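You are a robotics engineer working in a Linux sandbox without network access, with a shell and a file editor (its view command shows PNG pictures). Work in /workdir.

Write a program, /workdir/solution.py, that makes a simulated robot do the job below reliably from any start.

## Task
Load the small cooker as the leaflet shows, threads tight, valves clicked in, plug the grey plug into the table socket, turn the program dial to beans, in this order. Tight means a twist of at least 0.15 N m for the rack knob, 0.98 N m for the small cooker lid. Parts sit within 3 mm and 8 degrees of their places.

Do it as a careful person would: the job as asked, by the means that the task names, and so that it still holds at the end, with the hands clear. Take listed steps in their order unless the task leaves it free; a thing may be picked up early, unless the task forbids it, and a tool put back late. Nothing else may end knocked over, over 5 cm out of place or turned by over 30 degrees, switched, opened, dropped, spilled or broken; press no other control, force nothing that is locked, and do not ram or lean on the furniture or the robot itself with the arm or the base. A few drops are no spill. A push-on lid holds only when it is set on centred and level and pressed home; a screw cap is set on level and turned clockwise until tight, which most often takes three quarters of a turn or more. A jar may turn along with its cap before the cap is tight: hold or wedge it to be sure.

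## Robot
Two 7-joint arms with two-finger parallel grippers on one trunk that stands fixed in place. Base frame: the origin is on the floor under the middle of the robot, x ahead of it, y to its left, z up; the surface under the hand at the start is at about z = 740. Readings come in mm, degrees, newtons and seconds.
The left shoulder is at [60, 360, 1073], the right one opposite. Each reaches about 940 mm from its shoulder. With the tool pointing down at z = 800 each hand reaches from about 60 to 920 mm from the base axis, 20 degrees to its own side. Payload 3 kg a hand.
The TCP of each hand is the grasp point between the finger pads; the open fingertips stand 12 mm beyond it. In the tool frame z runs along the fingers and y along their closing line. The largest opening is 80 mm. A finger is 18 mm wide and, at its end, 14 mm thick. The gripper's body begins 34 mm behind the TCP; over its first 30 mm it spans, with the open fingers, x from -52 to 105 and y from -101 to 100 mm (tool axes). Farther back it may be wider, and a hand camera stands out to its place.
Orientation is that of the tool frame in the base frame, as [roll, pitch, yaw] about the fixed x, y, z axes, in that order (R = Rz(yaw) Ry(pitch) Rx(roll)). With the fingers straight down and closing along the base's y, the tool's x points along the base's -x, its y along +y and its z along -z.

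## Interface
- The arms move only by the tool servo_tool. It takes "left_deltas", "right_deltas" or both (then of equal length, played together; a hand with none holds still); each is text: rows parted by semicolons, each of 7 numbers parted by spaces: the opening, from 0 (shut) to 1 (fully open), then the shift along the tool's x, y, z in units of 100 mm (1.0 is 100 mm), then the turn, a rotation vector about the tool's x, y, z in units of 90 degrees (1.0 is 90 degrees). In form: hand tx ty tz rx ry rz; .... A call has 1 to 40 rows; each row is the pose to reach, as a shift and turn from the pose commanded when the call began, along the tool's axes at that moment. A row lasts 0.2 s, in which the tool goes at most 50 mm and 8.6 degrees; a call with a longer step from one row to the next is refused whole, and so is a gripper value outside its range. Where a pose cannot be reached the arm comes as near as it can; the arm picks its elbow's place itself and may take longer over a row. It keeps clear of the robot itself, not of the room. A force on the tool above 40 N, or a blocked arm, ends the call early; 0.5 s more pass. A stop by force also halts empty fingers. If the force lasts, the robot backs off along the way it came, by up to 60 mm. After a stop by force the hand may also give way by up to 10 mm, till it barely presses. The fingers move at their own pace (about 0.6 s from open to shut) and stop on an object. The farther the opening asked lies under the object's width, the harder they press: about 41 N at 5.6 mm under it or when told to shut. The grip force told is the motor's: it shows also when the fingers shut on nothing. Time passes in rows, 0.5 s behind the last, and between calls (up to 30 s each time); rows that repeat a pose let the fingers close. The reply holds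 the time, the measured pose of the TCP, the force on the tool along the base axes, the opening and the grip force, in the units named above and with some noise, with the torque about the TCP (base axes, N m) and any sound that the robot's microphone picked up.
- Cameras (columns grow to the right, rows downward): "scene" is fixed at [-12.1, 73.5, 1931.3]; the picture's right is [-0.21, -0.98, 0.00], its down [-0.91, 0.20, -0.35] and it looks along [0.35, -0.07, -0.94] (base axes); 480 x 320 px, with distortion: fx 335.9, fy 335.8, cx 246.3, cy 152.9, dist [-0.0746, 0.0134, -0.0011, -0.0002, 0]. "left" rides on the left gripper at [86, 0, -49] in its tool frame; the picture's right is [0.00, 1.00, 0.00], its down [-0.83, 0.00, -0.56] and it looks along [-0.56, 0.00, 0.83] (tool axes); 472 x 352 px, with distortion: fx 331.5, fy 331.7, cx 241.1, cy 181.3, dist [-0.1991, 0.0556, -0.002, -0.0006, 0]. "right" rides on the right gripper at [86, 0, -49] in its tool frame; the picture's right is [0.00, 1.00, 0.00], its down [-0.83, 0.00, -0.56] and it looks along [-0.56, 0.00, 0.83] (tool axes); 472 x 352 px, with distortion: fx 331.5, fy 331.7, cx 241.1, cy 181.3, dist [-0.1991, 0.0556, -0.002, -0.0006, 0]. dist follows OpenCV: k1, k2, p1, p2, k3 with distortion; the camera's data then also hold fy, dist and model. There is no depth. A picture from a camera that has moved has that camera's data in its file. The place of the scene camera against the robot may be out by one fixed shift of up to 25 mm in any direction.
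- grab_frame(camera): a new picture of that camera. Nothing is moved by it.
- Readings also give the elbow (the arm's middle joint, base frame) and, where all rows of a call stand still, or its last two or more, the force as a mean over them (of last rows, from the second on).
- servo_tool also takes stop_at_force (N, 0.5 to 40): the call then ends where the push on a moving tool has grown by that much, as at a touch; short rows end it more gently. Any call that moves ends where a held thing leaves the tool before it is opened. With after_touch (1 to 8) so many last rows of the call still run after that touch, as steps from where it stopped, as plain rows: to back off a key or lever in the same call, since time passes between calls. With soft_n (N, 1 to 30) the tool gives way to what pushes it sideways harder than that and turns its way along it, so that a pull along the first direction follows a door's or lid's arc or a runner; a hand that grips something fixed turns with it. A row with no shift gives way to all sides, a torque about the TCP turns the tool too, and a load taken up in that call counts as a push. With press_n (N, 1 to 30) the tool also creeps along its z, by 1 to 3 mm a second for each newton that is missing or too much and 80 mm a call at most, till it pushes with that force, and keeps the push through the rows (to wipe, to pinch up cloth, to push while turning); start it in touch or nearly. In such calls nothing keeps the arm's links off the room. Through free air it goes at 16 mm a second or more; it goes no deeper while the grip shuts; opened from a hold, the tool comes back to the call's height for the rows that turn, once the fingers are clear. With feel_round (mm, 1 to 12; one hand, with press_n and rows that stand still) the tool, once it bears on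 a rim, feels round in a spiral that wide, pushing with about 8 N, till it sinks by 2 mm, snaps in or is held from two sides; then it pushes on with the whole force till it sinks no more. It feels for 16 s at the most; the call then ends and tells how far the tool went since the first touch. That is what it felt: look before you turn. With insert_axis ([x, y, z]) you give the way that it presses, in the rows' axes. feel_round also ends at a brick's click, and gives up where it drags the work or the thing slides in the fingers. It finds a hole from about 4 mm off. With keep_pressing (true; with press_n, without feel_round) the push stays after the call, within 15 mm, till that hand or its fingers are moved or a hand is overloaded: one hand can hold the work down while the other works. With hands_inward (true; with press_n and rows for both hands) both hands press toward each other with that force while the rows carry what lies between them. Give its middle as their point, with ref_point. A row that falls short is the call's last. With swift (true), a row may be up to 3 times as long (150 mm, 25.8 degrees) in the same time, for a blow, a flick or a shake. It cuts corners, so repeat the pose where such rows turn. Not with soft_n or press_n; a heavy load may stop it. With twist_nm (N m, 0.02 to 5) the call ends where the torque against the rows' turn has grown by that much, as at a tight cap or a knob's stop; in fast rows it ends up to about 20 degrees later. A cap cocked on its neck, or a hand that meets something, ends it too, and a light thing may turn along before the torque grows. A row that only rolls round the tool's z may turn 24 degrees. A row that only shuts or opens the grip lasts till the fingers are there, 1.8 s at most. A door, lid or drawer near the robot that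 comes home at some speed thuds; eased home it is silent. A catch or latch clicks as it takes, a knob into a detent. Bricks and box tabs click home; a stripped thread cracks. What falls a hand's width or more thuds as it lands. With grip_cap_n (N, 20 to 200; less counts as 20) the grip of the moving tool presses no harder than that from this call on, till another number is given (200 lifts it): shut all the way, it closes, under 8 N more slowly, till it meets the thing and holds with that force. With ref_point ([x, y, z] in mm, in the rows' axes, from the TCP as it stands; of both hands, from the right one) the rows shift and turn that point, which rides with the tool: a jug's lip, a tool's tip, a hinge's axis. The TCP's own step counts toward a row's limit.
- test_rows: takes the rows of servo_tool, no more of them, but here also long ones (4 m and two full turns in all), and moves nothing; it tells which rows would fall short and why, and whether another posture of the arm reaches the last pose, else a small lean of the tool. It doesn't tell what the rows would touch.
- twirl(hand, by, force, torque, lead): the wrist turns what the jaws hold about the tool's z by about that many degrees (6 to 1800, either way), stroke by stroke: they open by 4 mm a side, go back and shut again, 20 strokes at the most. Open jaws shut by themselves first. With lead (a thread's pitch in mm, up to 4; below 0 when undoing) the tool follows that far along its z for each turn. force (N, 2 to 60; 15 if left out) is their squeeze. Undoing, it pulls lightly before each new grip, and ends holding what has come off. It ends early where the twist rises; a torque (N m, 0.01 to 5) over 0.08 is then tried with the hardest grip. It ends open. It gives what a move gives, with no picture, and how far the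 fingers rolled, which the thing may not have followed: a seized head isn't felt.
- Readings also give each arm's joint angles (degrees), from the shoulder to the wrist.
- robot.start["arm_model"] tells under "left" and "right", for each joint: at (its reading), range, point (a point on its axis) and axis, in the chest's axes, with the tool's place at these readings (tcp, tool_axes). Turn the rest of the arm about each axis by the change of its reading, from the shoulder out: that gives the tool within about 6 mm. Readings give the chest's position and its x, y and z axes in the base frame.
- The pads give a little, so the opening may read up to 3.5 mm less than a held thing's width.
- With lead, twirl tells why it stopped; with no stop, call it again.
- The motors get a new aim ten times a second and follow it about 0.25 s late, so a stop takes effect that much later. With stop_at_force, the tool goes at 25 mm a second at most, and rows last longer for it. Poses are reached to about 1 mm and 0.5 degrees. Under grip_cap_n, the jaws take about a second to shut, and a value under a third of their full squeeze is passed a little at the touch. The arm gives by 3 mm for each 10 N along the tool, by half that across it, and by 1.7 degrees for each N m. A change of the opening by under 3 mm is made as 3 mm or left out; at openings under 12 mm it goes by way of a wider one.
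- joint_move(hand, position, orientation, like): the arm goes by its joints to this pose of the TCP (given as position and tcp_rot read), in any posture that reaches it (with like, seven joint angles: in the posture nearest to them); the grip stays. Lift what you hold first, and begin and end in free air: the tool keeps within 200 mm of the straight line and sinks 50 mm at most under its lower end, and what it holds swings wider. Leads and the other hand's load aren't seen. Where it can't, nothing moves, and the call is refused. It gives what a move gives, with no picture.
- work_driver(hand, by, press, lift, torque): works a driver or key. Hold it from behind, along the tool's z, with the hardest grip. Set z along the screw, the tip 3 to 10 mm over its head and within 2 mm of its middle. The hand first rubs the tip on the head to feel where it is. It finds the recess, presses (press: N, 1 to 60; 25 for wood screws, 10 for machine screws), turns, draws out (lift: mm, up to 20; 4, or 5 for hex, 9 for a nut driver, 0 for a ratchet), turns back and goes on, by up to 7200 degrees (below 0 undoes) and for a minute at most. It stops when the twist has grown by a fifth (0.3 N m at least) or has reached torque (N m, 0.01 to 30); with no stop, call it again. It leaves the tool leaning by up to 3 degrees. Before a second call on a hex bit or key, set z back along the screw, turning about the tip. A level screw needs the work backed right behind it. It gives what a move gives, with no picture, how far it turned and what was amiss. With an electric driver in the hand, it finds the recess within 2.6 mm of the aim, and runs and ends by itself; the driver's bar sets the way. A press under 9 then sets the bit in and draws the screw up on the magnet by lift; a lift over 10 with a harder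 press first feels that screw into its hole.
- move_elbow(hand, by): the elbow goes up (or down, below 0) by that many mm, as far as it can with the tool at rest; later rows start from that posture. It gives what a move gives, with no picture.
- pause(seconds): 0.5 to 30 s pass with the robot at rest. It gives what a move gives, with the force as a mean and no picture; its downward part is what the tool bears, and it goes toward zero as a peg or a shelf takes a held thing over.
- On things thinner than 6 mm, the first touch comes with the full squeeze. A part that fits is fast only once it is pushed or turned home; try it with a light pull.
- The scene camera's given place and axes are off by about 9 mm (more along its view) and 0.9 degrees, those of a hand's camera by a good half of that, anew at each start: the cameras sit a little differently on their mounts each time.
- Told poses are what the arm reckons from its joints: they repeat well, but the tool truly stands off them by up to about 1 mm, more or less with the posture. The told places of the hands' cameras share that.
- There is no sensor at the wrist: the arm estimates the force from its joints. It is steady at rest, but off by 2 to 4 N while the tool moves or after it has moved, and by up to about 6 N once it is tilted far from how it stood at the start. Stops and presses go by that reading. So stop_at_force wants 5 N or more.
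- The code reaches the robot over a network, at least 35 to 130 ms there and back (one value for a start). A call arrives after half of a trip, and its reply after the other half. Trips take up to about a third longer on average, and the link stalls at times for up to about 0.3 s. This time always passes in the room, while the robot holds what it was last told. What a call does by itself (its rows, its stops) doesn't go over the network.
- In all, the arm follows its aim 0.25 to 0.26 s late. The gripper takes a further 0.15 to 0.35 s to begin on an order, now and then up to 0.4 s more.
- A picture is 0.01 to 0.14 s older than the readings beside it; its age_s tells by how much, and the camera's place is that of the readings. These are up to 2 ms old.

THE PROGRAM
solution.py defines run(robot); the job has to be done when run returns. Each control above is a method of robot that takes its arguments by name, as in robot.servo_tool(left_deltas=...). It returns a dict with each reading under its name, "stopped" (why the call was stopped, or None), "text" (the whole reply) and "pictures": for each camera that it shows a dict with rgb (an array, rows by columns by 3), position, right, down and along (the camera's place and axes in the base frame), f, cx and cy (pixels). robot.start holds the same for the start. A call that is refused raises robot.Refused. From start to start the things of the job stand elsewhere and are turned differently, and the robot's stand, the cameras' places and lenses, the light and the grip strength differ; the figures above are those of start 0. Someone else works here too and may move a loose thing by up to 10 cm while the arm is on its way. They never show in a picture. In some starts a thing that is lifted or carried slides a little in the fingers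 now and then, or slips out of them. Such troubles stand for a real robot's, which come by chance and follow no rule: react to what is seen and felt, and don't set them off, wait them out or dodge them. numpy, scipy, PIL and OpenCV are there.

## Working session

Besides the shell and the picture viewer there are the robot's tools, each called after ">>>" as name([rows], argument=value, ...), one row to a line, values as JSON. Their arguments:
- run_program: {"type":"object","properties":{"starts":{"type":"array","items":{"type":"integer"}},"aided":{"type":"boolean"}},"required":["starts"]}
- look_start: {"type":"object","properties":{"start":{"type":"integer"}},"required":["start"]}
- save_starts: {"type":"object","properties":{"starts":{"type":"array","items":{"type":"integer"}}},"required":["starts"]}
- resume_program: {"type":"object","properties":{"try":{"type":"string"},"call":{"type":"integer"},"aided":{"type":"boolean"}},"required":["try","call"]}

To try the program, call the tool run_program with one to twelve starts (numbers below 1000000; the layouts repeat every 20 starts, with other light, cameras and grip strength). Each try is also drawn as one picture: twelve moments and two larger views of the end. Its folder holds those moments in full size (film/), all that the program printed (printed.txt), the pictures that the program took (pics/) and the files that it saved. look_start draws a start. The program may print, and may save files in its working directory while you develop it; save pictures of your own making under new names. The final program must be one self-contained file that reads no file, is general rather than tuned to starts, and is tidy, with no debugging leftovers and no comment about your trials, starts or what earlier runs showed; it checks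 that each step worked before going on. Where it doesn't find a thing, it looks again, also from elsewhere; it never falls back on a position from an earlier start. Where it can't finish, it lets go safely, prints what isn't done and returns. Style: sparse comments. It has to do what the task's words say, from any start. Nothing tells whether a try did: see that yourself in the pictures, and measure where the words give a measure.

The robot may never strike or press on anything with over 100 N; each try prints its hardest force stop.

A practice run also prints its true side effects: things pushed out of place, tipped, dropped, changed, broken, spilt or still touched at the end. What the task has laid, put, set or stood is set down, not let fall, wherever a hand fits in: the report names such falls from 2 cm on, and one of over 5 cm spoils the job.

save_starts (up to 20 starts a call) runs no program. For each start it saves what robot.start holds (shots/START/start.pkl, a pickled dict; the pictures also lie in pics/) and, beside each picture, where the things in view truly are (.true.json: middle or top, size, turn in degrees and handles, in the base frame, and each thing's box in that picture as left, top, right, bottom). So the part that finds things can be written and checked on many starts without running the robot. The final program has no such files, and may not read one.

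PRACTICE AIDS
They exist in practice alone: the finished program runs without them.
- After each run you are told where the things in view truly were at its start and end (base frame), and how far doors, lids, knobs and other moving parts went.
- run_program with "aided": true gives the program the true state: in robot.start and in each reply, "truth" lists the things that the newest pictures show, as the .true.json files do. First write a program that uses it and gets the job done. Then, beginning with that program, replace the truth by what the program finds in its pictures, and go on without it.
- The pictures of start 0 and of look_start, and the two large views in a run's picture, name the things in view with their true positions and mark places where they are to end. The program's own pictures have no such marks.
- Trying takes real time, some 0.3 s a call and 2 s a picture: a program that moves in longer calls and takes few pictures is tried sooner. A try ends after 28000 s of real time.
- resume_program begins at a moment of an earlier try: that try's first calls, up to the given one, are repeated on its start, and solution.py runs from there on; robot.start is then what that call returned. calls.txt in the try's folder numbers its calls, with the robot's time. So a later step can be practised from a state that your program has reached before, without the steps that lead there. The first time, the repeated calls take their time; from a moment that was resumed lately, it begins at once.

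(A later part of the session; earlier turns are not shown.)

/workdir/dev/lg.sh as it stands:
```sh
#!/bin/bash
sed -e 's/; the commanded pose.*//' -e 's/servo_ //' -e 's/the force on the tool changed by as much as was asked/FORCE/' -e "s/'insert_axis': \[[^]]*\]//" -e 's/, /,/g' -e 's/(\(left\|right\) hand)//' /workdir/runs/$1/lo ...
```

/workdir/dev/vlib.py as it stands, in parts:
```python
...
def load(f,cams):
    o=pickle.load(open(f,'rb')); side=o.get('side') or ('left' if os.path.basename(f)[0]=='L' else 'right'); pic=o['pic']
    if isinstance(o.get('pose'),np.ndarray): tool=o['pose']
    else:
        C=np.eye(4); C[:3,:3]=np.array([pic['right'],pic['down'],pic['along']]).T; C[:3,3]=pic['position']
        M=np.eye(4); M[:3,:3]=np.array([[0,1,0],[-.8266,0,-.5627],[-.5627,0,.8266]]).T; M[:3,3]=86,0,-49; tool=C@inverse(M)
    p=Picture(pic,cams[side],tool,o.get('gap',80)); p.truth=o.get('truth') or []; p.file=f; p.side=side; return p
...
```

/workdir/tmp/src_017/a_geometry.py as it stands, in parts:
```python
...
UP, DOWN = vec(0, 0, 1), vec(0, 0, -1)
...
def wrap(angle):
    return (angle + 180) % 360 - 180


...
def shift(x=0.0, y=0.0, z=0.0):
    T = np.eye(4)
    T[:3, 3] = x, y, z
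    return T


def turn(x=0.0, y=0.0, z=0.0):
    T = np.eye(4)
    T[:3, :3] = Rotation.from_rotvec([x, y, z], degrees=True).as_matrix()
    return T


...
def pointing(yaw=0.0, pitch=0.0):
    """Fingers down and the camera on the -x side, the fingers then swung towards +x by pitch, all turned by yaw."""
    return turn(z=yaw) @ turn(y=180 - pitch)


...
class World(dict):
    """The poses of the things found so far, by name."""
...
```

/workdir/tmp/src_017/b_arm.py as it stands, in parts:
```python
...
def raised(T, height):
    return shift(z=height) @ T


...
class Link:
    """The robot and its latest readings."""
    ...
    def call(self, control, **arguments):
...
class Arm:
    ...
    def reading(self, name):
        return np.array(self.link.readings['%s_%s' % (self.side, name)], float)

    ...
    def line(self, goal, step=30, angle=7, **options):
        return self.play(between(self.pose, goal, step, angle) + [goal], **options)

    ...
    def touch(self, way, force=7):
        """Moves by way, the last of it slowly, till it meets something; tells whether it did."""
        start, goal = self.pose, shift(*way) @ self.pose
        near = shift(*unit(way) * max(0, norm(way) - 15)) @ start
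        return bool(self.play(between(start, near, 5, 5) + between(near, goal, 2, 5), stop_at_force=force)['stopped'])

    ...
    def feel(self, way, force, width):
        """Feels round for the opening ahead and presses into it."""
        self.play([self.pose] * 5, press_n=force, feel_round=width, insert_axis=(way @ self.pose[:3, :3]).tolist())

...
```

```bash
cd /workdir && dev/lg.sh 017_start57 250 | awk '/STEP float/,0' | grep -v "^#[0-9]* test" | head -75
```

```text
STEP float valve real 1691 cpu 78
PLAN float valve right 13.3 [368.  -66.5 754. ] [ 520. -240.  754.] 0
#322 t719 l  p[400.1,600.1,1150.1] r[179.9,0.1,-145.0] F[-2.0,-0.4,-2.2] M[0.08,-0.26,-0.27] gap 39.0 q[-39,-26,3,133,2,72,-2] 
#324 t724 r  p[367.4,-66.7,823.2] r[179.9,-0.1,-145.8] F[0.2,0.6,-0.2] M[0.03,0.08,-0.05] gap 42.0 q[27,11,15,151,-8,19,15] 
   look 325_float r
   REFIT float valve True rate 0.74 share 1.00 moved [1.  1.3 0. ] at [362.3 -55.3 746.5] err [ 1.8 -0.4 -0.5] yaw -57.3/-53 tilt 90.0/91
#326 t726 r  p[369.1,-65.2,786.8] r[-179.7,0.3,-147.2] F[0.1,-0.1,-0.1] M[0.08,0.07,0.0] gap 42.0 q[31,18,10,150,-14,13,22] 
#327 t728 r {'stop_at_force': 9} p[369.1,-65.2,753.6] r[179.9,-0.1,-147.2] F[0.8,-0.3,-0.7] M[0.09,0.17,-0.05] gap 42.0 q[34,24,6,148,-17,9,23] 
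#328 t730 r {'grip_cap_n': 200} p[369.1,-65.2,753.6] r[179.9,0.0,-147.2] F[0.8,-0.1,-0.6] M[0.06,0.18,-0.05] gap 23.2 q[34,24,6,148,-17,9,23] 
#329 t732 r  p[369.0,-65.7,813.4] r[179.9,-0.1,-147.2] F[1.2,0.3,0.5] M[0.05,0.17,-0.04] gap 23.2 q[28,13,14,151,-10,17,18] 
#331 t738 r  p[519.9,-240.3,789.2] r[-180.0,0.0,90.3] F[0.8,0.0,-1.3] M[0.02,0.02,0.04] gap 23.2 q[7,22,6,141,-7,18,110] 
#332 t741 r {'stop_at_force': 7} p[519.5,-239.7,753.2] r[-180.0,0.0,89.8] F[0.5,0.8,0.1] M[-0.06,0.06,-0.05] gap 23.2 q[17,28,-2,139,3,13,102] stopped in row 11 : FORCE
#333 t742 r  p[519.6,-239.7,754.1] r[-180.0,0.0,89.8] F[0.9,0.7,-0.3] M[0.0,0.14,-0.01] gap 23.2 q[17,27,-2,139,3,13,102] 
#334 t744 r  p[519.6,-239.7,754.2] r[-180.0,0.0,89.8] F[1.0,0.8,-0.1] M[-0.01,0.15,-0.02] gap 37.2 q[17,27,-2,139,3,13,102] 
#335 t745 r  p[519.4,-239.7,825.1] r[-180.0,0.0,89.8] F[1.3,0.9,-2.5] M[0.02,0.13,-0.06] gap 37.2 q[18,16,-3,142,2,22,103] 
   look 336_float r
   REFIT float valve True rate 0.68 share 1.00 moved [-1.8  3.5  0. ] at [ 530.2 -236.2  746.9] err [ 0.2 -0.4 -0.1] yaw -179.2/96 tilt 90.0/91
PLAN float valve right 13.7 [ 508.2 -236.5  756.2] [604.6  58.2 999.3] 35
#340 t750 r  p[520.9,-239.8,1189.3] r[-180.0,-0.1,89.8] F[0.2,-0.3,-1.4] M[0.09,-0.04,-0.02] gap 32.2 q[17,-16,-2,118,-1,77,105] 
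#341 t756 joint_ r  p[467.7,-236.9,1190.1] r[-179.9,-35.0,0.7] F[1.2,-0.6,0.6] M[0.03,-0.1,0.07] gap 32.2 q[44,-45,-21,149,-40,46,-134] 
#343 t759 r  p[467.7,-237.9,812.9] r[-179.9,-35.0,0.6] F[0.5,0.8,0.4] M[-0.04,-0.15,0.03] gap 32.2 q[28,14,-12,144,-153,14,-12] 
   look 344_float r
   REFIT float valve True rate 0.80 share 1.00 moved [0.6 1.3 0. ] at [ 530.7 -234.9  746.9] err [ 0.7  0.6 -0.1] yaw -177.6/96 tilt 90.0/91
#345 t760 r  p[491.0,-236.0,782.7] r[-179.9,-35.0,2.5] F[-0.5,-0.4,0.1] M[-0.09,-0.19,0.02] gap 32.2 q[24,22,-8,139,-159,15,-7] 
#346 t762 r {'stop_at_force': 9} p[508.0,-236.7,756.6] r[-179.9,-35.0,2.5] F[-0.1,-0.8,0.8] M[-0.06,-0.12,0.13] gap 32.2 q[22,28,-6,134,-161,17,-5] 
#347 t764 r {'grip_cap_n': 200} p[508.0,-236.6,756.6] r[179.5,-34.9,2.8] F[0.3,-0.1,1.1] M[-0.06,-0.09,0.11] gap 12.2 q[22,28,-7,134,-160,16,-6] 
#348 t766 r  p[508.2,-236.4,816.4] r[179.5,-34.9,2.8] F[0.2,-0.1,0.0] M[-0.05,-0.11,0.14] gap 12.2 q[26,18,-12,137,-154,10,-14] 
#350 t771 r  p[605.1,57.1,1038.0] r[-179.6,55.0,-46.3] F[-1.5,-0.3,-1.9] M[0.08,0.34,-0.21] gap 12.0 q[45,42,-32,75,68,101,-126] 
#351 t772 r  p[605.2,57.8,1012.6] r[179.9,55.3,-47.1] F[-0.7,-0.5,-2.2] M[0.21,0.52,-0.1] gap 12.0 q[44,43,-31,76,68,100,-127] 
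#352 t774 r {'stop_at_force': 6} p[605.5,57.7,1005.6] r[179.9,55.3,-47.2] F[-0.9,-1.0,-0.7] M[0.23,0.34,-0.1] gap 12.0 q[44,44,-30,76,68,99,-127] stopped in row 6 : FORCE
#353 t782 r {'press_n': 10,'feel_round': 3} p[600.6,61.7,1001.4] r[179.4,55.7,-46.6] F[-2.4,-1.6,1.2] M[0.15,0.28,-0.24] gap 12.2 q[44,44,-29,76,67,99,-128] the right tool went since the first touch: [-5.0,4.2,-3.9] | stopped in row 5 : it sank and b
#354 t784 r  p[600.4,61.9,1000.7] r[179.5,55.7,-46.5] F[-1.8,-1.1,-0.9] M[0.18,0.23,-0.24] gap 25.2 q[44,44,-29,76,67,99,-128] 
#355 t785 r  p[600.9,62.1,1070.4] r[179.4,55.7,-46.6] F[-1.4,-1.1,-1.6] M[0.1,0.3,-0.25] gap 25.2 q[42,40,-28,72,66,103,-122] 
   look 356_float r
   REFIT float valve False rate -0.05 share 0.57 moved [0. 0. 0.] at [598.2  65.  973.3] err [ 50.2 -39.    7.3] yaw -91.7/-112 tilt 0.0/91
#358 t789 r  p[604.6,53.8,1116.6] r[179.8,-8.9,-59.8] F[0.8,-0.4,-0.2] M[0.1,0.04,-0.09] gap 80.0 q[76,34,-52,77,18,81,-93] 
   look 359_float r
#361 t793 r  p[609.5,71.5,1116.9] r[179.8,-9.4,29.7] F[1.2,-1.1,0.3] M[0.14,0.11,-0.01] gap 80.0 q[68,24,-36,86,14,65,-179] 
   look 362_float r
   REFIT float valve False rate -0.02 share 0.67 moved [0. 0. 0.] at [598.2  65.  973.3] err [ 50.2 -39.    7.3] yaw -91.7/-112 tilt 0.0/91
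SEARCH float valve [598.2  64.9 985.1]
#367 t796 r  p[520.3,71.3,1189.6] r[179.8,-9.4,29.7] F[1.2,-0.4,0.1] M[0.11,0.12,-0.02] gap 80.0 q[75,8,-34,95,2,69,-168] 
#368 t801 joint_ r  p[400.2,-600.1,1190.3] r[180.0,0.2,145.2] F[0.8,0.3,0.0] M[-0.02,0.1,-0.07] gap 80.0 q[-30,-26,-4,128,-2,78,1] 
#370 t802 r  p[399.4,-599.9,1149.8] r[180.0,0.0,144.7] F[0.7,0.0,0.2] M[0.1,0.18,0.04] gap 80.0 q[-30,-26,-4,133,-2,73,2] 
#372 t806 l  p[474.1,136.3,1040.3] r[-179.9,1.1,150.1] F[-2.7,0.6,0.7] M[0.17,-0.14,-0.22] gap 80.0 q[-6,-14,33,137,10,54,-9] 
   look 373_float l
#375 t809 l  p[588.7,59.0,1073.6] r[179.8,-24.1,-150.2] F[-3.6,-0.7,0.4] M[0.28,-0.18,-0.16] gap 80.0 q[-6,23,36,92,7,83,57] 
   look 376_float l
   LOCATE float valve 0.00 
#378 t813 l  p[479.6,96.6,1185.0] r[179.9,-28.8,140.2] F[-3.8,0.1,0.4] M[0.25,-0.48,-0.17] gap 80.0 q[-7,11,45,89,-8,112,-1] 
   look 379_float l
#381 t815 l  p[480.8,144.7,1195.9] r[-179.9,-4.1,-170.1] F[-4.4,-1.7,0.8] M[0.38,-0.52,-0.03] gap 80.0 q[-19,-18,38,115,14,84,26] 
   look 382_float l
#384 t818 l  p[483.6,445.5,1199.8] r[179.6,-1.1,170.1] F[-3.1,0.7,-1.2] M[0.23,-0.21,0.0] gap 80.0 q[-24,-23,11,123,4,81,-25] 
   look 385_float l
#387 t820 l  p[484.4,459.1,1181.5] r[180.0,-34.0,180.0] F[-2.7,-1.2,1.0] M[0.35,0.02,-0.37] gap 80.0 q[-25,0,15,100,-6,113,-11] 
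   look 388_float l
   LOCATE float valve 0.00 
#390 t823 l  p[399.1,600.1,1149.3] r[-179.8,-0.3,-144.8] F[-3.1,-0.2,0.1] M[0.09,-0.21,-0.07] gap 80.0 q[-39,-26,3,133,2,73,-2] 
#392 t827 r  p[478.5,-97.0,1186.0] r[179.6,-29.0,-139.8] F[0.9,-0.3,-0.4] M[0.25,0.33,-0.13] gap 80.0 q[5,9,32,89,-6,112,-4] 
   look 393_float r
#395 t830 r  p[481.1,-144.1,1195.2] r[-179.9,-3.9,169.9] F[1.1,-0.4,-0.4] M[0.1,0.14,-0.03] gap 80.0 q[-2,-15,25,115,8,83,30] 
   look 396_float r
#398 t833 r  p[485.1,-445.4,1199.7] r[-179.9,-0.9,-170.0] F[1.4,-0.1,-0.9] M[-0.01,0.3,-0.03] gap 80.0 q[-12,-22,0,123,0,80,-21] 
   look 399_float r
#401 t835 r  p[484.3,-459.8,1181.5] r[179.9,-34.2,-179.8] F[1.5,0.5,-0.8] M[-0.03,0.42,-0.08] gap 80.0 q[-13,0,2,100,-6,113,-11] 
   look 402_float r
   LOCATE float valve 0.05 at [ 927.4 -596.4  746.5] yaw -100
#404 t838 r  p[400.1,-600.2,1149.5] r[-179.9,0.0,144.9] F[0.5,-0.2,-0.4] M[0.04,0.16,-0.08] gap 80.0 q[-25,-26,-9,133,-4,73,4] 
#406 t842 l  p[374.8,22.8,1053.1] r[179.9,-23.8,-150.3] F[-4.0,-1.5,1.2] M[0.39,-0.43,-0.07] gap 80.0 q[-16,-14,52,130,34,74,50] 
#407 t843 l  p[375.5,22.5,1054.2] r[179.9,-23.8,-149.8] F[-4.5,-1.4,0.3] M[0.27,-0.42,-0.02] gap 80.0 q[-16,-14,52,130,34,74,50] 
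   look 408_float l
#410 t846 l  p[268.2,91.4,1023.5] r[-179.6,1.1,150.0] F[-4.5,-1.1,-0.2] M[0.26,-0.48,-0.17] gap 80.0 q[10,-46,42,158,33,62,-4] 
   look 411_float l
   LOCATE float valve 0.00 
```

```bash
cd /workdir && grep -H "slipped\|left the tool" runs/*/log.txt | grep FAILURE | sed 's/runs.//; s/.log.txt:FAILURE//'; echo; grep -l "left the tool" runs/*/log.txt runs/*/printed.txt | wc -l; ls -d runs/0* | wc -l
```

```text
015_start40 the lid slipped in the hand
015_start46 the rack slipped in the hand
015_start49 the rice pan slipped in the hand
016_start52 the spoon slipped in the hand
016_start54 the rack slipped in the hand
016_start54 the rice pan slipped in the hand
016_start57 the rack slipped in the hand
016_start57 the bean pan slipped in the hand
017_start57 the bean pan slipped in the hand
017_start63 the spoon slipped in the hand
017_start63 the spoon slipped in the hand

10
80
```

```bash
cd /workdir && for r in runs/01[3-7]_start*; do r=$(basename $r); echo "== $r"; dev/lg.sh $r 400 | awk '/STEP float/,/STEP drip/' | grep -E "PLAN float|stop_at_force': 6|feel_round|FAILURE|press_n" | sed -e 's/ F\[.*q\[[^]]*\]//' -e 's/the [a-z]* tool went since the first touch//' | awk '/PLAN/{p=$0; next} {if(p){print p; p=""}; print}' | head -4 | cut -c1-190; done 2>/dev/null | head -230
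```

```text
== 013_start30
== 013_start31
== 013_start32
== 013_start33
== 013_start34
== 013_start35
== 013_start36
== 013_start37
== 013_start38
== 013_start39
== 014_start2
PLAN float valve right 17.3 [ 405.  -244.9  755.8] [652.6 -41.  997.9] 35
#199 t496 r {'stop_at_force': 6} p[652.1,-40.4,997.6] r[-179.9,55.2,-46.1] 
#206 t506 r {'stop_at_force': 6} p[643.1,-40.9,1012.6] r[179.9,-0.1,-46.4] stopped in row 6 : FORCE
#207 t507 r {'press_n': 22} p[643.0,-41.2,1007.3] r[-179.7,0.0,-46.4] heard: snap
== 014_start5
PLAN float valve left 11.9 [ 377.6 -129.8  755.8] [697.2  25.6 997.9] 35
#194 t508 l {'stop_at_force': 6} p[697.7,25.5,1005.1] r[-180.0,54.6,74.4] stopped in row 5 : FORCE
#195 t510 l {'press_n': 10,'feel_round': 3} p[698.1,25.8,998.8] r[179.6,56.0,75.6] : [0.3,0.3,-6.2] | stopped in row 5 : it sank and bears again,or is held from two sides
#209 t528 l {'stop_at_force': 6} p[697.3,20.2,1013.4] r[-179.8,0.3,149.0] stopped in row 5 : FORCE
== 015_start40
== 015_start41
PLAN float valve left 11.5 [511.8 237.3 755.1] [605.   21.5 998.4] 35
#236 t588 l {'stop_at_force': 6} p[605.4,22.2,1003.8] r[-179.6,54.6,29.4] stopped in row 5 : FORCE
#237 t593 l {'press_n': 10,'feel_round': 3} p[602.5,20.1,997.5] r[179.9,54.8,29.3] : [-2.9,-2.0,-6.2] | stopped in row 5 : it sank and bears again,or is held from two sides
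#244 t602 l {'stop_at_force': 6} p[598.9,9.8,1013.2] r[-179.8,0.1,28.8] stopped in row 6 : FORCE
== 015_start43
PLAN float valve left 16.7 [ 260.4 -105.2  755.8] [550.9 -74.  997.9] 25
#240 t602 l {'stop_at_force': 6} p[550.6,-73.4,1004.2] r[179.8,64.9,59.2] stopped in row 5 : FORCE
#241 t609 l {'press_n': 10,'feel_round': 3} p[549.4,-77.2,997.4] r[179.4,65.2,59.0] : [-1.4,-3.8,-6.6] | stopped in row 5 : it sank and bears again,or is held from two sides
#248 t618 l {'stop_at_force': 6} p[551.2,-86.2,1013.7] r[-179.7,-0.1,74.4] stopped in row 8 : FORCE
== 015_start44
PLAN float valve left 21.7 [ 379.2 -104.9  755.8] [600.5  24.7 997.8] 20
#248 t563 l {'stop_at_force': 6} p[600.6,24.6,1000.9] r[-179.3,-71.0,-121.7] stopped in row 7 : FORCE
#261 t580 l {'stop_at_force': 6} p[603.7,16.5,1012.9] r[180.0,0.2,89.2] stopped in row 9 : FORCE
#262 t581 l {'press_n': 22} p[604.0,16.4,1007.7] r[179.9,0.4,89.2] heard: snap
== 015_start46
FAILURE there is no way to take the float valve
FAILURE there is no way to take the float valve
FAILURE there is no way to take the float valve
FAILURE there is no way to take the float valve
== 015_start47
== 015_start48
PLAN float valve left 23.0 [ 230.2 -155.6  755.8] [546.3  26.2 997.9] 25
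#284 t654 l {'stop_at_force': 6} p[546.8,26.8,1005.1] r[-179.8,65.1,89.5] stopped in row 4 : FORCE
#285 t659 l {'press_n': 10,'feel_round': 3} p[546.3,25.2,995.8] r[-179.6,65.5,89.5] : [-0.4,-1.8,-9.2] | stopped in row 5 : it sank and bears again,or is held from two sides
#292 t669 l {'stop_at_force': 6} p[553.4,16.8,1007.8] r[-179.7,-0.1,89.3] heard: snap | stopped in row 9 : FORCE
== 015_start49
== 015_start50
PLAN float valve right 13.0 [404.  147.7 755.8] [652.4 -40.9 997.5] 35
#254 t611 r {'stop_at_force': 6} p[652.5,-40.9,1004.1] r[-180.0,55.2,-45.5] stopped in row 4 : FORCE
#255 t617 r {'press_n': 10,'feel_round': 3} p[652.0,-40.4,997.9] r[-179.2,55.3,-45.0] : [-0.2,-0.2,-1.3] | stopped in row 5 : it sank and bears again,or is held from two sides
#262 t626 r {'stop_at_force': 6} p[642.7,-41.1,1012.7] r[-179.9,-0.1,-45.9] stopped in row 7 : FORCE
== 015_start51
PLAN float valve left 10.8 [502.3 238.1 755.8] [603.8  20.6 998. ] 28
#261 t612 l {'stop_at_force': 6} p[603.5,20.3,1001.1] r[180.0,-61.9,-150.5] stops so far: 1,the hardest at 40 N | stopped in row 7 : FORCE
#268 t621 l {'stop_at_force': 6} p[592.7,23.7,1013.0] r[-179.7,-0.1,-166.0] stops so far: 1,the hardest at 40 N | stopped in row 7 : FORCE
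#269 t622 l {'press_n': 22} p[593.4,23.5,1007.5] r[-179.3,0.4,-166.0] heard: snap | stops so far: 1,the hardest at 40 N
== 016_start46
PLAN float valve right 11.7 [ 515.1 -299.3  755.8] [603.1  12.  998.5] 35
#281 t622 r {'stop_at_force': 6} p[602.9,12.3,998.6] r[-179.9,54.8,-30.8] stopped in row 8 : FORCE
#288 t631 r {'stop_at_force': 6} p[592.8,9.8,1012.3] r[179.9,-0.4,-31.0] stopped in row 8 : FORCE
#289 t633 r {'press_n': 22} p[593.2,10.1,1007.1] r[-179.6,-0.4,-31.0] heard: snap
== 016_start47
PLAN float valve left 11.5 [358.  292.7 755.8] [647.4  26.  997.8] 35
#275 t649 l {'stop_at_force': 6} p[647.4,26.3,1003.4] r[180.0,55.2,88.8] stopped in row 5 : FORCE
#276 t655 l {'press_n': 10,'feel_round': 3} p[646.3,25.7,997.5] r[178.7,55.7,87.9] : [-0.6,0.2,-1.4] | stopped in row 5 : it sank and bears again,or is held from two sides
#289 t671 l {'stop_at_force': 6} p[646.7,8.1,1013.1] r[180.0,0.3,-1.2] stopped in row 8 : FORCE
== 016_start52
PLAN float valve left 10.1 [415.8 167.4 755.8] [700.1  75.8 997.7] 35
#259 t654 l {'stop_at_force': 6} p[700.3,76.0,1003.0] r[-179.6,55.1,59.4] stopped in row 5 : FORCE
#260 t660 l {'press_n': 10,'feel_round': 3} p[700.3,74.9,996.9] r[178.8,55.3,58.3] : [-0.2,0.1,-1.2] | stopped in row 5 : it sank and bears again,or is held from two sides
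#274 t678 l {'stop_at_force': 6} p[698.1,71.9,1012.2] r[-179.8,-0.1,149.3] stopped in row 7 : FORCE
== 016_start53
PLAN float valve left 24.9 [ 510.7 -299.5  755.8] [604.3  20.9 997.8] 28
#307 t692 l {'stop_at_force': 6} p[603.5,20.4,999.1] r[-180.0,-62.0,-150.7] stopped in row 8 : FORCE
#314 t701 l {'stop_at_force': 6} p[594.5,22.5,1013.3] r[-179.8,-0.1,-165.7] stopped in row 6 : FORCE
#315 t702 l {'press_n': 22} p[594.7,22.3,1007.8] r[-179.6,0.2,-165.7] heard: snap
== 016_start54
== 016_start55
PLAN float valve left 23.1 [ 307.4 -137.7  755.8] [596.2  26.1 997.5] 20
#304 t673 l {'stop_at_force': 6} p[596.0,25.5,1002.6] r[-179.1,-69.9,-91.9] stopped in row 5 : FORCE
#305 t676 l {'press_n': 10,'feel_round': 3} p[596.2,26.0,994.9] r[-178.7,-70.7,-92.4] : [-0.1,0.3,-6.4] | stopped in row 5 : it sank and bears again,or is held from two sides
#312 t687 l {'stop_at_force': 6} p[590.1,19.2,1008.2] r[179.9,0.0,-121.0] heard: snap | stopped in row 8 : FORCE
== 016_start56
PLAN float valve left 20.2 [ 425.9 -200.9  755.8] [651.3 -75.3 997.8] 35
#247 t585 l {'stop_at_force': 6} p[652.4,-74.1,1002.8] r[-179.7,54.6,59.6] stopped in row 5 : FORCE
#248 t587 l {'press_n': 10,'feel_round': 3} p[651.3,-74.2,996.9] r[179.7,55.0,58.4] : [-0.2,0.1,-5.1] | stopped in row 5 : it sank and bears again,or is held from two sides
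#255 t597 l {'stop_at_force': 6} p[655.1,-84.0,1012.6] r[179.9,-0.3,74.4] stopped in row 7 : FORCE
== 016_start57
PLAN float valve right 13.4 [ 508.7 -236.2  755.6] [604.3  58.9 999.1] 35
#348 t738 r {'stop_at_force': 6} p[605.7,58.3,1004.3] r[-179.8,54.9,-46.0] stops so far: 1,the hardest at 40 N | stopped in row 5 : FORCE
#349 t750 r {'press_n': 10,'feel_round': 3} p[601.1,61.3,997.4] r[-179.6,55.2,-45.2] : [-4.6,3.1,-7.2] | stops so far: 1,the hardest at 40 N | stopped in row 5 : it sank and bears again,or i
#356 t759 r {'stop_at_force': 6} p[595.2,58.5,1013.2] r[-179.7,0.1,-46.0] stops so far: 1,the hardest at 40 N | stopped in row 9 : FORCE
== 016_start58
PLAN float valve left 11.1 [540.7 237.3 755.6] [603.7  22.6 998.3] 35
#277 t644 l {'stop_at_force': 6} p[604.9,23.0,1005.3] r[-179.9,54.3,29.8] stopped in row 4 : FORCE
#278 t652 l {'press_n': 10,'feel_round': 3} p[601.6,20.7,997.1] r[178.8,55.5,29.9] : [-3.2,-2.4,-8.5] | stopped in row 5 : it sank and bears again,or is held from two sides
#285 t662 l {'stop_at_force': 6} p[602.0,11.9,1012.5] r[-179.7,-0.2,29.5] stopped in row 7 : FORCE
== 016_start59
PLAN float valve right 14.2 [ 508.  -240.9  755.6] [650.9  59.3 997.7] 35
#247 t596 r {'stop_at_force': 6} p[651.4,59.6,1004.5] r[-179.9,54.7,-45.4] stopped in row 5 : FORCE
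#248 t599 r {'press_n': 10,'feel_round': 3} p[651.9,60.0,998.7] r[-179.4,55.9,-46.4] : [0.2,-0.3,-4.9] | stopped in row 5 : it sank and bears again,or is held from two sides
#255 t608 r {'stop_at_force': 6} p[641.2,60.9,1012.7] r[179.9,0.3,-45.8] stopped in row 8 : FORCE
== 017_start54
PLAN float valve left 19.5 [233.5 -73.4 755.8] [549.7 -26.1 998.4] 25
#295 t694 l {'stop_at_force': 6} p[550.1,-26.0,1006.4] r[179.5,65.2,73.9] stopped in row 3 : FORCE
#296 t700 l {'press_n': 10,'feel_round': 3} p[548.1,-26.0,999.1] r[178.7,65.3,73.6] : [-2.3,0.1,-6.9] | stopped in row 5 : it sank and bears again,or is held from two sides
#309 t717 l {'stop_at_force': 6} p[545.7,-42.1,1012.4] r[-179.8,0.0,-1.1] stopped in row 8 : FORCE
== 017_start57
PLAN float valve right 13.7 [ 508.2 -236.5  756.2] [604.6  58.2 999.3] 35
#352 t774 r {'stop_at_force': 6} p[605.5,57.7,1005.6] r[179.9,55.3,-47.2] stopped in row 6 : FORCE
#353 t782 r {'press_n': 10,'feel_round': 3} p[600.6,61.7,1001.4] r[179.4,55.7,-46.6] : [-5.0,4.2,-3.9] | stopped in row 5 : it sank and bears again,or is held from two sides
FAILURE the float valve was not found
== 017_start59
PLAN float valve right 14.1 [ 508.7 -241.3  755.8] [650.6  59.2 997.6] 35
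#271 t645 r {'stop_at_force': 6} p[650.0,58.9,1004.9] r[-179.7,54.9,-45.3] stopped in row 4 : FORCE
#272 t651 r {'press_n': 10,'feel_round': 3} p[651.4,60.9,997.6] r[-179.9,55.6,-45.1] : [1.4,2.1,-7.3] | stopped in row 5 : it sank and bears again,or is held from two sides
#279 t660 r {'stop_at_force': 6} p[641.7,59.6,1012.8] r[180.0,0.1,-45.6] stopped in row 8 : FORCE
== 017_start60
PLAN float valve left 13.0 [510.3 300.3 755.7] [552.9  72.8 997.3] 25
#314 t726 l {'stop_at_force': 6} p[552.4,72.8,1006.2] r[179.9,65.0,28.8] stopped in row 4 : FORCE
#315 t731 l {'press_n': 10,'feel_round': 3} p[553.3,71.1,995.6] r[179.2,65.7,28.3] : [1.2,-1.8,-10.5] | the left wrist leant on something,up to 11 N | heard: snap | stopped in row 5 : it san
== 017_start61
PLAN float valve left 12.0 [509.  239.8 755.2] [603.8  22.5 998. ] 35
#252 t616 l {'stop_at_force': 6} p[604.8,23.0,1005.9] r[-179.8,54.8,29.3] stops so far: 1,the hardest at 40 N | stopped in row 4 : FORCE
#253 t624 l {'press_n': 10,'feel_round': 3} p[601.2,19.8,998.2] r[-179.9,55.8,29.3] : [-3.4,-3.4,-7.5] | stops so far: 1,the hardest at 40 N | stopped in row 5 : it sank and bears again,or i
#260 t634 l {'stop_at_force': 6} p[595.9,10.0,1014.0] r[-180.0,-0.2,29.5] stops so far: 1,the hardest at 40 N | stopped in row 8 : FORCE
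== 017_start62
PLAN float valve left 17.7 [ 404.7 -245.5  755.8] [653.5 -28.4 998.3] 28
#257 t635 l {'stop_at_force': 6} p[652.8,-28.0,1003.8] r[179.9,-62.2,-135.9] stopped in row 5 : FORCE
#258 t637 l {'press_n': 10,'feel_round': 3} p[652.7,-27.6,997.7] r[-179.0,-62.5,-136.9] : [-0.3,0.5,-5.9] | stopped in row 5 : it sank and bears again,or is held from two sides
#265 t647 l {'stop_at_force': 6} p[642.3,-28.5,1012.2] r[179.9,-0.1,-150.8] stopped in row 8 : FORCE
== 017_start63
PLAN float valve left 16.9 [ 260.6 -106.8  755.8] [550.7 -75.3 998.2] 25
#293 t705 l {'stop_at_force': 6} p[551.9,-75.1,1004.3] r[179.5,65.1,59.1] stopped in row 5 : FORCE
#294 t710 l {'press_n': 10,'feel_round': 3} p[550.1,-75.9,997.5] r[179.5,65.7,59.6] : [-1.7,-0.7,-7.0] | stopped in row 5 : it sank and bears again,or is held from two sides
#301 t719 l {'stop_at_force': 6} p[545.8,-91.9,1012.9] r[-179.7,-0.1,74.1] stopped in row 8 : FORCE
== 017_start64
PLAN float valve left 21.6 [ 379.2 -105.   755.8] [600.3  24.2 997.7] 20
#304 t655 l {'stop_at_force': 6} p[600.1,23.5,998.7] r[-179.1,-70.3,-121.5] stopped in row 8 : FORCE
#311 t664 l {'stop_at_force': 6} p[590.9,19.7,1012.9] r[179.8,0.1,-135.8] stopped in row 7 : FORCE
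#312 t665 l {'press_n': 22} p[590.6,20.0,1007.6] r[-179.4,0.1,-135.8] heard: snap
== 017_start65
PLAN float valve left 17.4 [ 403.9 -214.2  755.8] [695.6  25.  997.5] 25
#255 t631 l {'stop_at_force': 6} p[695.2,25.8,1005.3] r[-180.0,65.2,89.6] stopped in row 4 : FORCE
#256 t637 l {'press_n': 10,'feel_round': 3} p[695.3,25.6,995.8] r[179.0,65.7,88.6] : [-0.1,0.1,-4.7] | heard: snap | stopped in row 5 : it sank and bears again,or is held from two sides
== 017_start66
```

```bash
cd /workdir && cat > dev/x1.py <<'EOF'

import pickle
np.set_printoptions(precision=1, suppress=True, linewidth=200)
def run(robot):
    link = Link(robot); w = World()
    side = 'left' if robot.start['left_finger_gap'] < 14 else 'right'
    if 'arm_model' not in link.readings: print('no arm model', list(link.readings)); link.readings['arm_model'] = pickle.load(open('/workdir/shots/0/start.pkl','rb'))['arm_model']
    arm = Arm(link, side, w); arm.opening = 0
    def show(tag):
        r = link.call('grab_frame', camera=side)
        for t in r.get('truth') or []:
            if t['name'] in ('float valve', 'small cooker lid'): print(tag, {k: v for k, v in t.items() if k not in ('box',)})
        print(tag, 'tool', arm.reading('position'), arm.reading('tcp_rot'), arm.gap, arm.reading('contact_force'))
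        pickle.dump(dict(pic=r['pictures'][side], pose=arm.pose, gap=arm.gap, truth=r.get('truth'), side=side), open(tag + '.pkl', 'wb'))
    show('a')
    start = arm.pose
    arm.line(raised(start, 25)); show('b'); arm.line(start)
    arm.touch(DOWN * 20, 6); show('c')
    arm.line(start); show('d')
    arm.touch(DOWN * 20, 6); arm.feel(DOWN, 10, 3); show('e')
    arm.line(raised(start, 100)); show('f')
    arm.line(shift(450, 300 * arm.sign, 1150) @ pointing(0)); print(arm.reading('position'), arm.reading('tcp_rot'), arm.reading('joint angles'))
    q7 = arm.reading('joint angles')[6]; s = 1 if q7 < -45 else -1
    def t(angles):
        rows = ';'.join('0 0 0 0 0 0 %.4f' % (a / 90) for a in angles)
        try: x = link.call('test_rows', **{side + '_deltas': rows})['text']
        except Failed as e: x = str(e)
        print(angles[:2], angles[-4:], x[:200])
    arm.line(arm.pose @ turn(z=-s * 40)); print(arm.reading('joint angles'))
    for s in (1, -1):
        a = [s * k for k in range(20, 201, 20)]
        t(a[:8]); t(a); t([wrap(k) for k in a[:-2] + [s * 175, s * 185, s * 195]])
EOF
cat src/a_geometry.py src/b_arm.py dev/x1.py > solution.py; sed -n 249,253p runs/017_start61/calls.txt; dev/lg.sh 017_start61 200 | grep -E "^#(24[0-9]|25[0-3]) |40 N" | head -20
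```

```text
249 609.2 s test_rows
250 613.6 s servo_tool
251 614.6 s servo_tool
252 616.0 s servo_tool
253 624.3 s servo_tool
#240 t595 l  p[542.8,239.7,822.9] r[179.9,-20.1,179.8] F[-1.6,-2.5,-0.5] M[0.17,-0.26,-0.13] gap 26.4 q[0,25,13,122,-2,52,14] 
#243 t602 l  p[468.8,239.3,812.8] r[179.8,-35.1,0.8] F[0.6,-1.1,0.3] M[0.06,-0.12,0.3] gap 32.4 q[-1,14,15,146,-144,18,-26] 
#245 t603 l  p[490.5,239.4,780.9] r[179.9,-35.1,0.9] F[-1.3,-1.9,1.5] M[0.09,-0.24,0.29] gap 32.4 q[-2,22,14,141,-146,21,-25] 
#246 t606 l {'stop_at_force': 9} p[508.4,239.1,756.3] r[179.9,-35.1,0.9] F[-1.6,-0.3,0.9] M[-0.14,-0.37,0.19] gap 32.4 q[-2,28,14,137,-148,22,-25] stops so far: 1,the hardest at 40 N | stopped in row 
#247 t607 l {'grip_cap_n': 200} p[508.4,239.3,756.3] r[179.9,-35.1,0.9] F[-1.3,-1.1,0.8] M[-0.08,-0.36,0.24] gap 12.6 q[-2,28,14,137,-148,22,-25] stops so far: 1,the hardest at 40 N
#248 t609 l  p[508.2,238.8,816.2] r[179.9,-35.0,0.9] F[0.2,-1.1,0.3] M[-0.02,-0.22,0.19] gap 12.6 q[-1,18,12,140,-141,15,-31] stops so far: 1,the hardest at 40 N
#250 t614 l  p[604.9,23.6,1035.6] r[-179.9,54.8,29.2] F[-2.6,-1.4,-0.5] M[-0.04,-0.27,-0.12] gap 12.6 q[21,43,-4,65,42,111,-133] stops so far: 1,the hardest at 40 N
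#251 t615 l  p[604.6,23.0,1011.1] r[-179.9,54.8,29.2] F[-0.4,-1.1,-0.4] M[-0.08,-0.13,-0.14] gap 12.6 q[23,44,-6,67,43,109,-135] stops so far: 1,the hardest at 40 N
#252 t616 l {'stop_at_force': 6} p[604.8,23.0,1005.9] r[-179.8,54.8,29.3] F[-0.6,-0.1,1.0] M[-0.01,-0.27,-0.03] gap 12.6 q[23,45,-6,67,43,109,-135] stops so far: 1,the hardest at 40 N | stopped in row
#253 t624 l {'press_n': 10,'feel_round': 3} p[601.2,19.8,998.2] r[-179.9,55.8,29.3] F[-1.8,-2.8,2.3] M[0.08,-0.26,-0.22] gap 12.6 q[22,45,-5,68,43,108,-135] the left tool went since the first touch: [
#254 t626 l  p[601.2,19.8,998.2] r[-179.9,55.8,29.3] F[-1.6,-3.7,-0.5] M[0.11,-0.22,-0.24] gap 25.6 q[22,45,-5,68,43,108,-135] stops so far: 1,the hardest at 40 N
#255 t627 l  p[601.5,19.9,1068.3] r[-179.9,55.7,29.3] F[-0.2,-1.9,-0.2] M[0.07,-0.26,-0.28] gap 25.6 q[21,42,-3,63,43,114,-130] stops so far: 1,the hardest at 40 N
#258 t630 l  p[596.6,9.6,1042.7] r[-180.0,0.3,29.0] F[-0.6,-2.5,1.1] M[0.2,-0.33,0.13] gap 0.0 q[46,18,-15,99,6,64,-121] stops so far: 1,the hardest at 40 N
#259 t632 l  p[595.6,10.2,1022.2] r[179.9,-0.1,29.5] F[-0.4,-1.2,0.1] M[0.07,-0.15,0.25] gap 0.0 q[46,19,-15,102,5,60,-121] stops so far: 1,the hardest at 40 N
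#260 t634 l {'stop_at_force': 6} p[595.9,10.0,1014.0] r[-180.0,-0.2,29.5] F[-0.7,-2.6,-0.7] M[0.26,-0.26,0.19] gap 0.0 q[46,19,-14,102,5,59,-121] stops so far: 1,the hardest at 40 N | stopped in row 8
#261 t635 l {'press_n': 22} p[596.4,9.8,1008.7] r[179.8,-0.4,29.6] F[-8.5,2.4,21.3] M[0.26,-0.33,0.22] gap 0.0 q[46,20,-14,102,5,58,-121] heard: snap | stops so far: 1,the hardest at 40 N
#262 t637 l  p[596.2,10.0,1066.3] r[180.0,-0.2,29.5] F[-1.0,-0.6,-1.5] M[0.03,-0.3,-0.09] gap 0.0 q[45,17,-14,98,4,66,-120] stops so far: 1,the hardest at 40 N
#268 t640 l  p[519.5,10.1,1189.7] r[179.9,-0.2,29.5] F[-0.3,-1.3,-1.1] M[0.09,-0.23,0.1] gap 0.0 q[48,3,-11,98,0,80,-114] stops so far: 1,the hardest at 40 N
#269 t643 joint_ l  p[399.7,600.4,1190.0] r[180.0,-0.2,-145.0] F[-2.0,-0.7,-1.3] M[0.08,-0.36,0.07] gap 0.0 q[-30,-26,-4,127,-2,79,1] stops so far: 1,the hardest at 40 N
#271 t645 l  p[400.0,599.7,1150.6] r[180.0,0.3,-145.1] F[-0.5,-2.1,0.6] M[0.19,-0.29,0.17] gap 0.0 q[-30,-26,-4,133,-2,72,2] stops so far: 1,the hardest at 40 N
```

>>> resume_program(try="017_start61", call=251, aided=true)

```text
start 61: the program ran to its end; ended at 637 s after 21 calls; force stops 1, the hardest at 40 N; side effects: mini pin is still touched; picture: runs/018_start61/film.png
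truly, at the start (base frame, mm): small inner pot middle [620.0, 240.0, 810.0], turned -93.0 degrees; pan rack middle [376.0, 206.0, 796.0], turned -96.0 degrees; bean pan middle [642.0, 493.0, 761.0], turned 139.0 degrees; rice pan middle [372.0, 478.0, 761.0], turned 114.0 degrees; drip cup middle [351.0, 31.0, 761.0], turned -80.0 degrees; rice spoon middle [470.0, -537.0, 747.0], turned -58.0 degrees; rack knob middle [278.0, 325.0, 751.0], turned 29.0 degrees; small cooker lid middle [401.0, -304.0, 786.0], turned -1.0 degrees; steam valve middle [383.0, -38.0, 752.0], turned -153.0 degrees; grey plug middle [635.0, -444.0, 752.0], turned -90.0 degrees; table socket middle [742.0, -444.0, 787.0], turned -90.0 degrees; program dial middle [413.0, -24.0, 827.0], turned to 0.0 degrees (shut 0.0, open 210.0); leaflet middle [828.0, -24.0, 1033.0], turned -90.0 degrees; small cooker cord middle [627.0, -274.0, 748.0]; small cooker middle [538.0, -26.0, 832.0], turned -90.0 degrees
truly, at the end (base frame, mm): drip cup middle [351.0, 31.0, 761.0], turned -80.0 degrees; rice spoon middle [470.0, -537.0, 747.0], turned -58.0 degrees; small cooker lid middle [540.0, -24.0, 972.0], turned -90.0 degrees; steam valve middle [596.0, -59.0, 986.0], turned 167.0 degrees; float valve middle [446.0, 301.0, 1139.0], turned 97.0 degrees; grey plug middle [635.0, -444.0, 752.0], turned -90.0 degrees; table socket middle [742.0, -444.0, 787.0], turned -90.0 degrees; program dial middle [413.0, -24.0, 827.0], turned to 0.0 degrees (shut 0.0, open 210.0)
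truly, parts that move: program dial turns from 0 (shut) to 210 (open) degrees: 0 at the start, 0 to 0 on the way, 0 at the end
  29.2] 12.6 [-0.4 -1.1 -0.4]
b {'name': 'small cooker lid', 'centre': [540.0, -24.0, 972.0], 'size': [230.0, 230.0, 92.0], 'yaw': -90.0, 'tilt': 0, 'foot_top_z': [926.0, 1018.0], 'handles': [[528.0, -24.0, 1007.0]]}
b {'name': 'float valve', 'centre': [598.0, 19.0, 1025.0], 'size': [14.0, 14.0, 24.0], 'yaw': -2.0, 'tilt': 1, 'foot_top_z': [1012.0, 1037.0]}
b tool [ 604.5   22.9 1036. ] [-179.8   54.8   29.3] 12.6 [-1.5 -2.3 -1.2]
c {'name': 'small cooker lid', 'centre': [540.0, -24.0, 972.0], 'size': [230.0, 230.0, 92.0], 'yaw': -90.0, 'tilt': 0, 'foot_top_z': [926.0, 1018.0], 'handles': [[528.0, -24.0, 1007.0]]}
c {'name': 'float valve', 'centre': [599.0, 19.0, 995.0], 'size': [14.0, 14.0, 24.0], 'yaw': -2.0, 'tilt': 1, 'foot_top_z': [982.0, 1007.0]}
c tool [ 604.6   23.1 1005.7] [-179.9   54.7   29.3] 12.6 [-1.  -2.1  0.3]
d {'name': 'small cooker lid', 'centre': [540.0, -24.0, 972.0], 'size': [230.0, 230.0, 92.0], 'yaw': -90.0, 'tilt': 0, 'foot_top_z': [926.0, 1018.0], 'handles': [[528.0, -24.0, 1007.0]]}
d {'name': 'float valve', 'centre': [598.0, 19.0, 1000.0], 'size': [14.0, 14.0, 24.0], 'yaw': -2.0, 'tilt': 1, 'foot_top_z': [988.0, 1012.0]}
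d tool [ 603.6   22.3 1010.9] [-179.8   54.8   29.3] 12.6 [-1.8 -1.7 -1.8]
e {'name': 'small cooker lid', 'centre': [540.0, -24.0, 972.0], 'size': [230.0, 230.0, 92.0], 'yaw': -90.0, 'tilt': 0, 'foot_top_z': [926.0, 1018.0], 'handles': [[528.0, -24.0, 1007.0]]}
e {'name': 'float valve', 'centre': [596.0, 17.0, 988.0], 'size': [14.0, 14.0, 24.0], 'yaw': 1.0, 'tilt': 1, 'foot_top_z': [976.0, 1000.0]}
e tool [602.   20.  998.2] [179.8  54.9  28.6] 12.6 [ 0.  -2.4  2.8]
f {'name': 'small cooker lid', 'centre': [540.0, -24.0, 972.0], 'size': [230.0, 230.0, 92.0], 'yaw': -90.0, 'tilt': 0, 'foot_top_z': [926.0, 1018.0], 'handles': [[528.0, -24.0, 1007.0]]}
f {'name': 'float valve', 'centre': [598.0, 20.0, 1101.0], 'size': [14.0, 14.0, 24.0], 'yaw': 1.0, 'tilt': 1, 'foot_top_z': [1089.0, 1113.0]}
f tool [ 604.1   23.6 1110.7] [179.8  54.9  28.7] 12.6 [-1.3 -3.1 -1. ]
[ 448.7  298.2 1150.7] [179.7   0.  180. ] [ -1.3 -30.2   8.8 136.4   4.2  73.7   5. ]
[  6.5 -30.    2.1 136.5   0.8  73.3 -31.3]
[20, 40] [100, 120, 140, 160] every row is in reach
[20, 40] [140, 160, 180, 200] every row is in reach
[20, 40] [160, 175, -175, -165] every row is in reach
[-20, -40] [-100, -120, -140, -160] every row is in reach
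[-20, -40] [-140, -160, -180, -200] every row is in reach
[-20, -40] [-160, -175, 175, 165] every row is in reach
```

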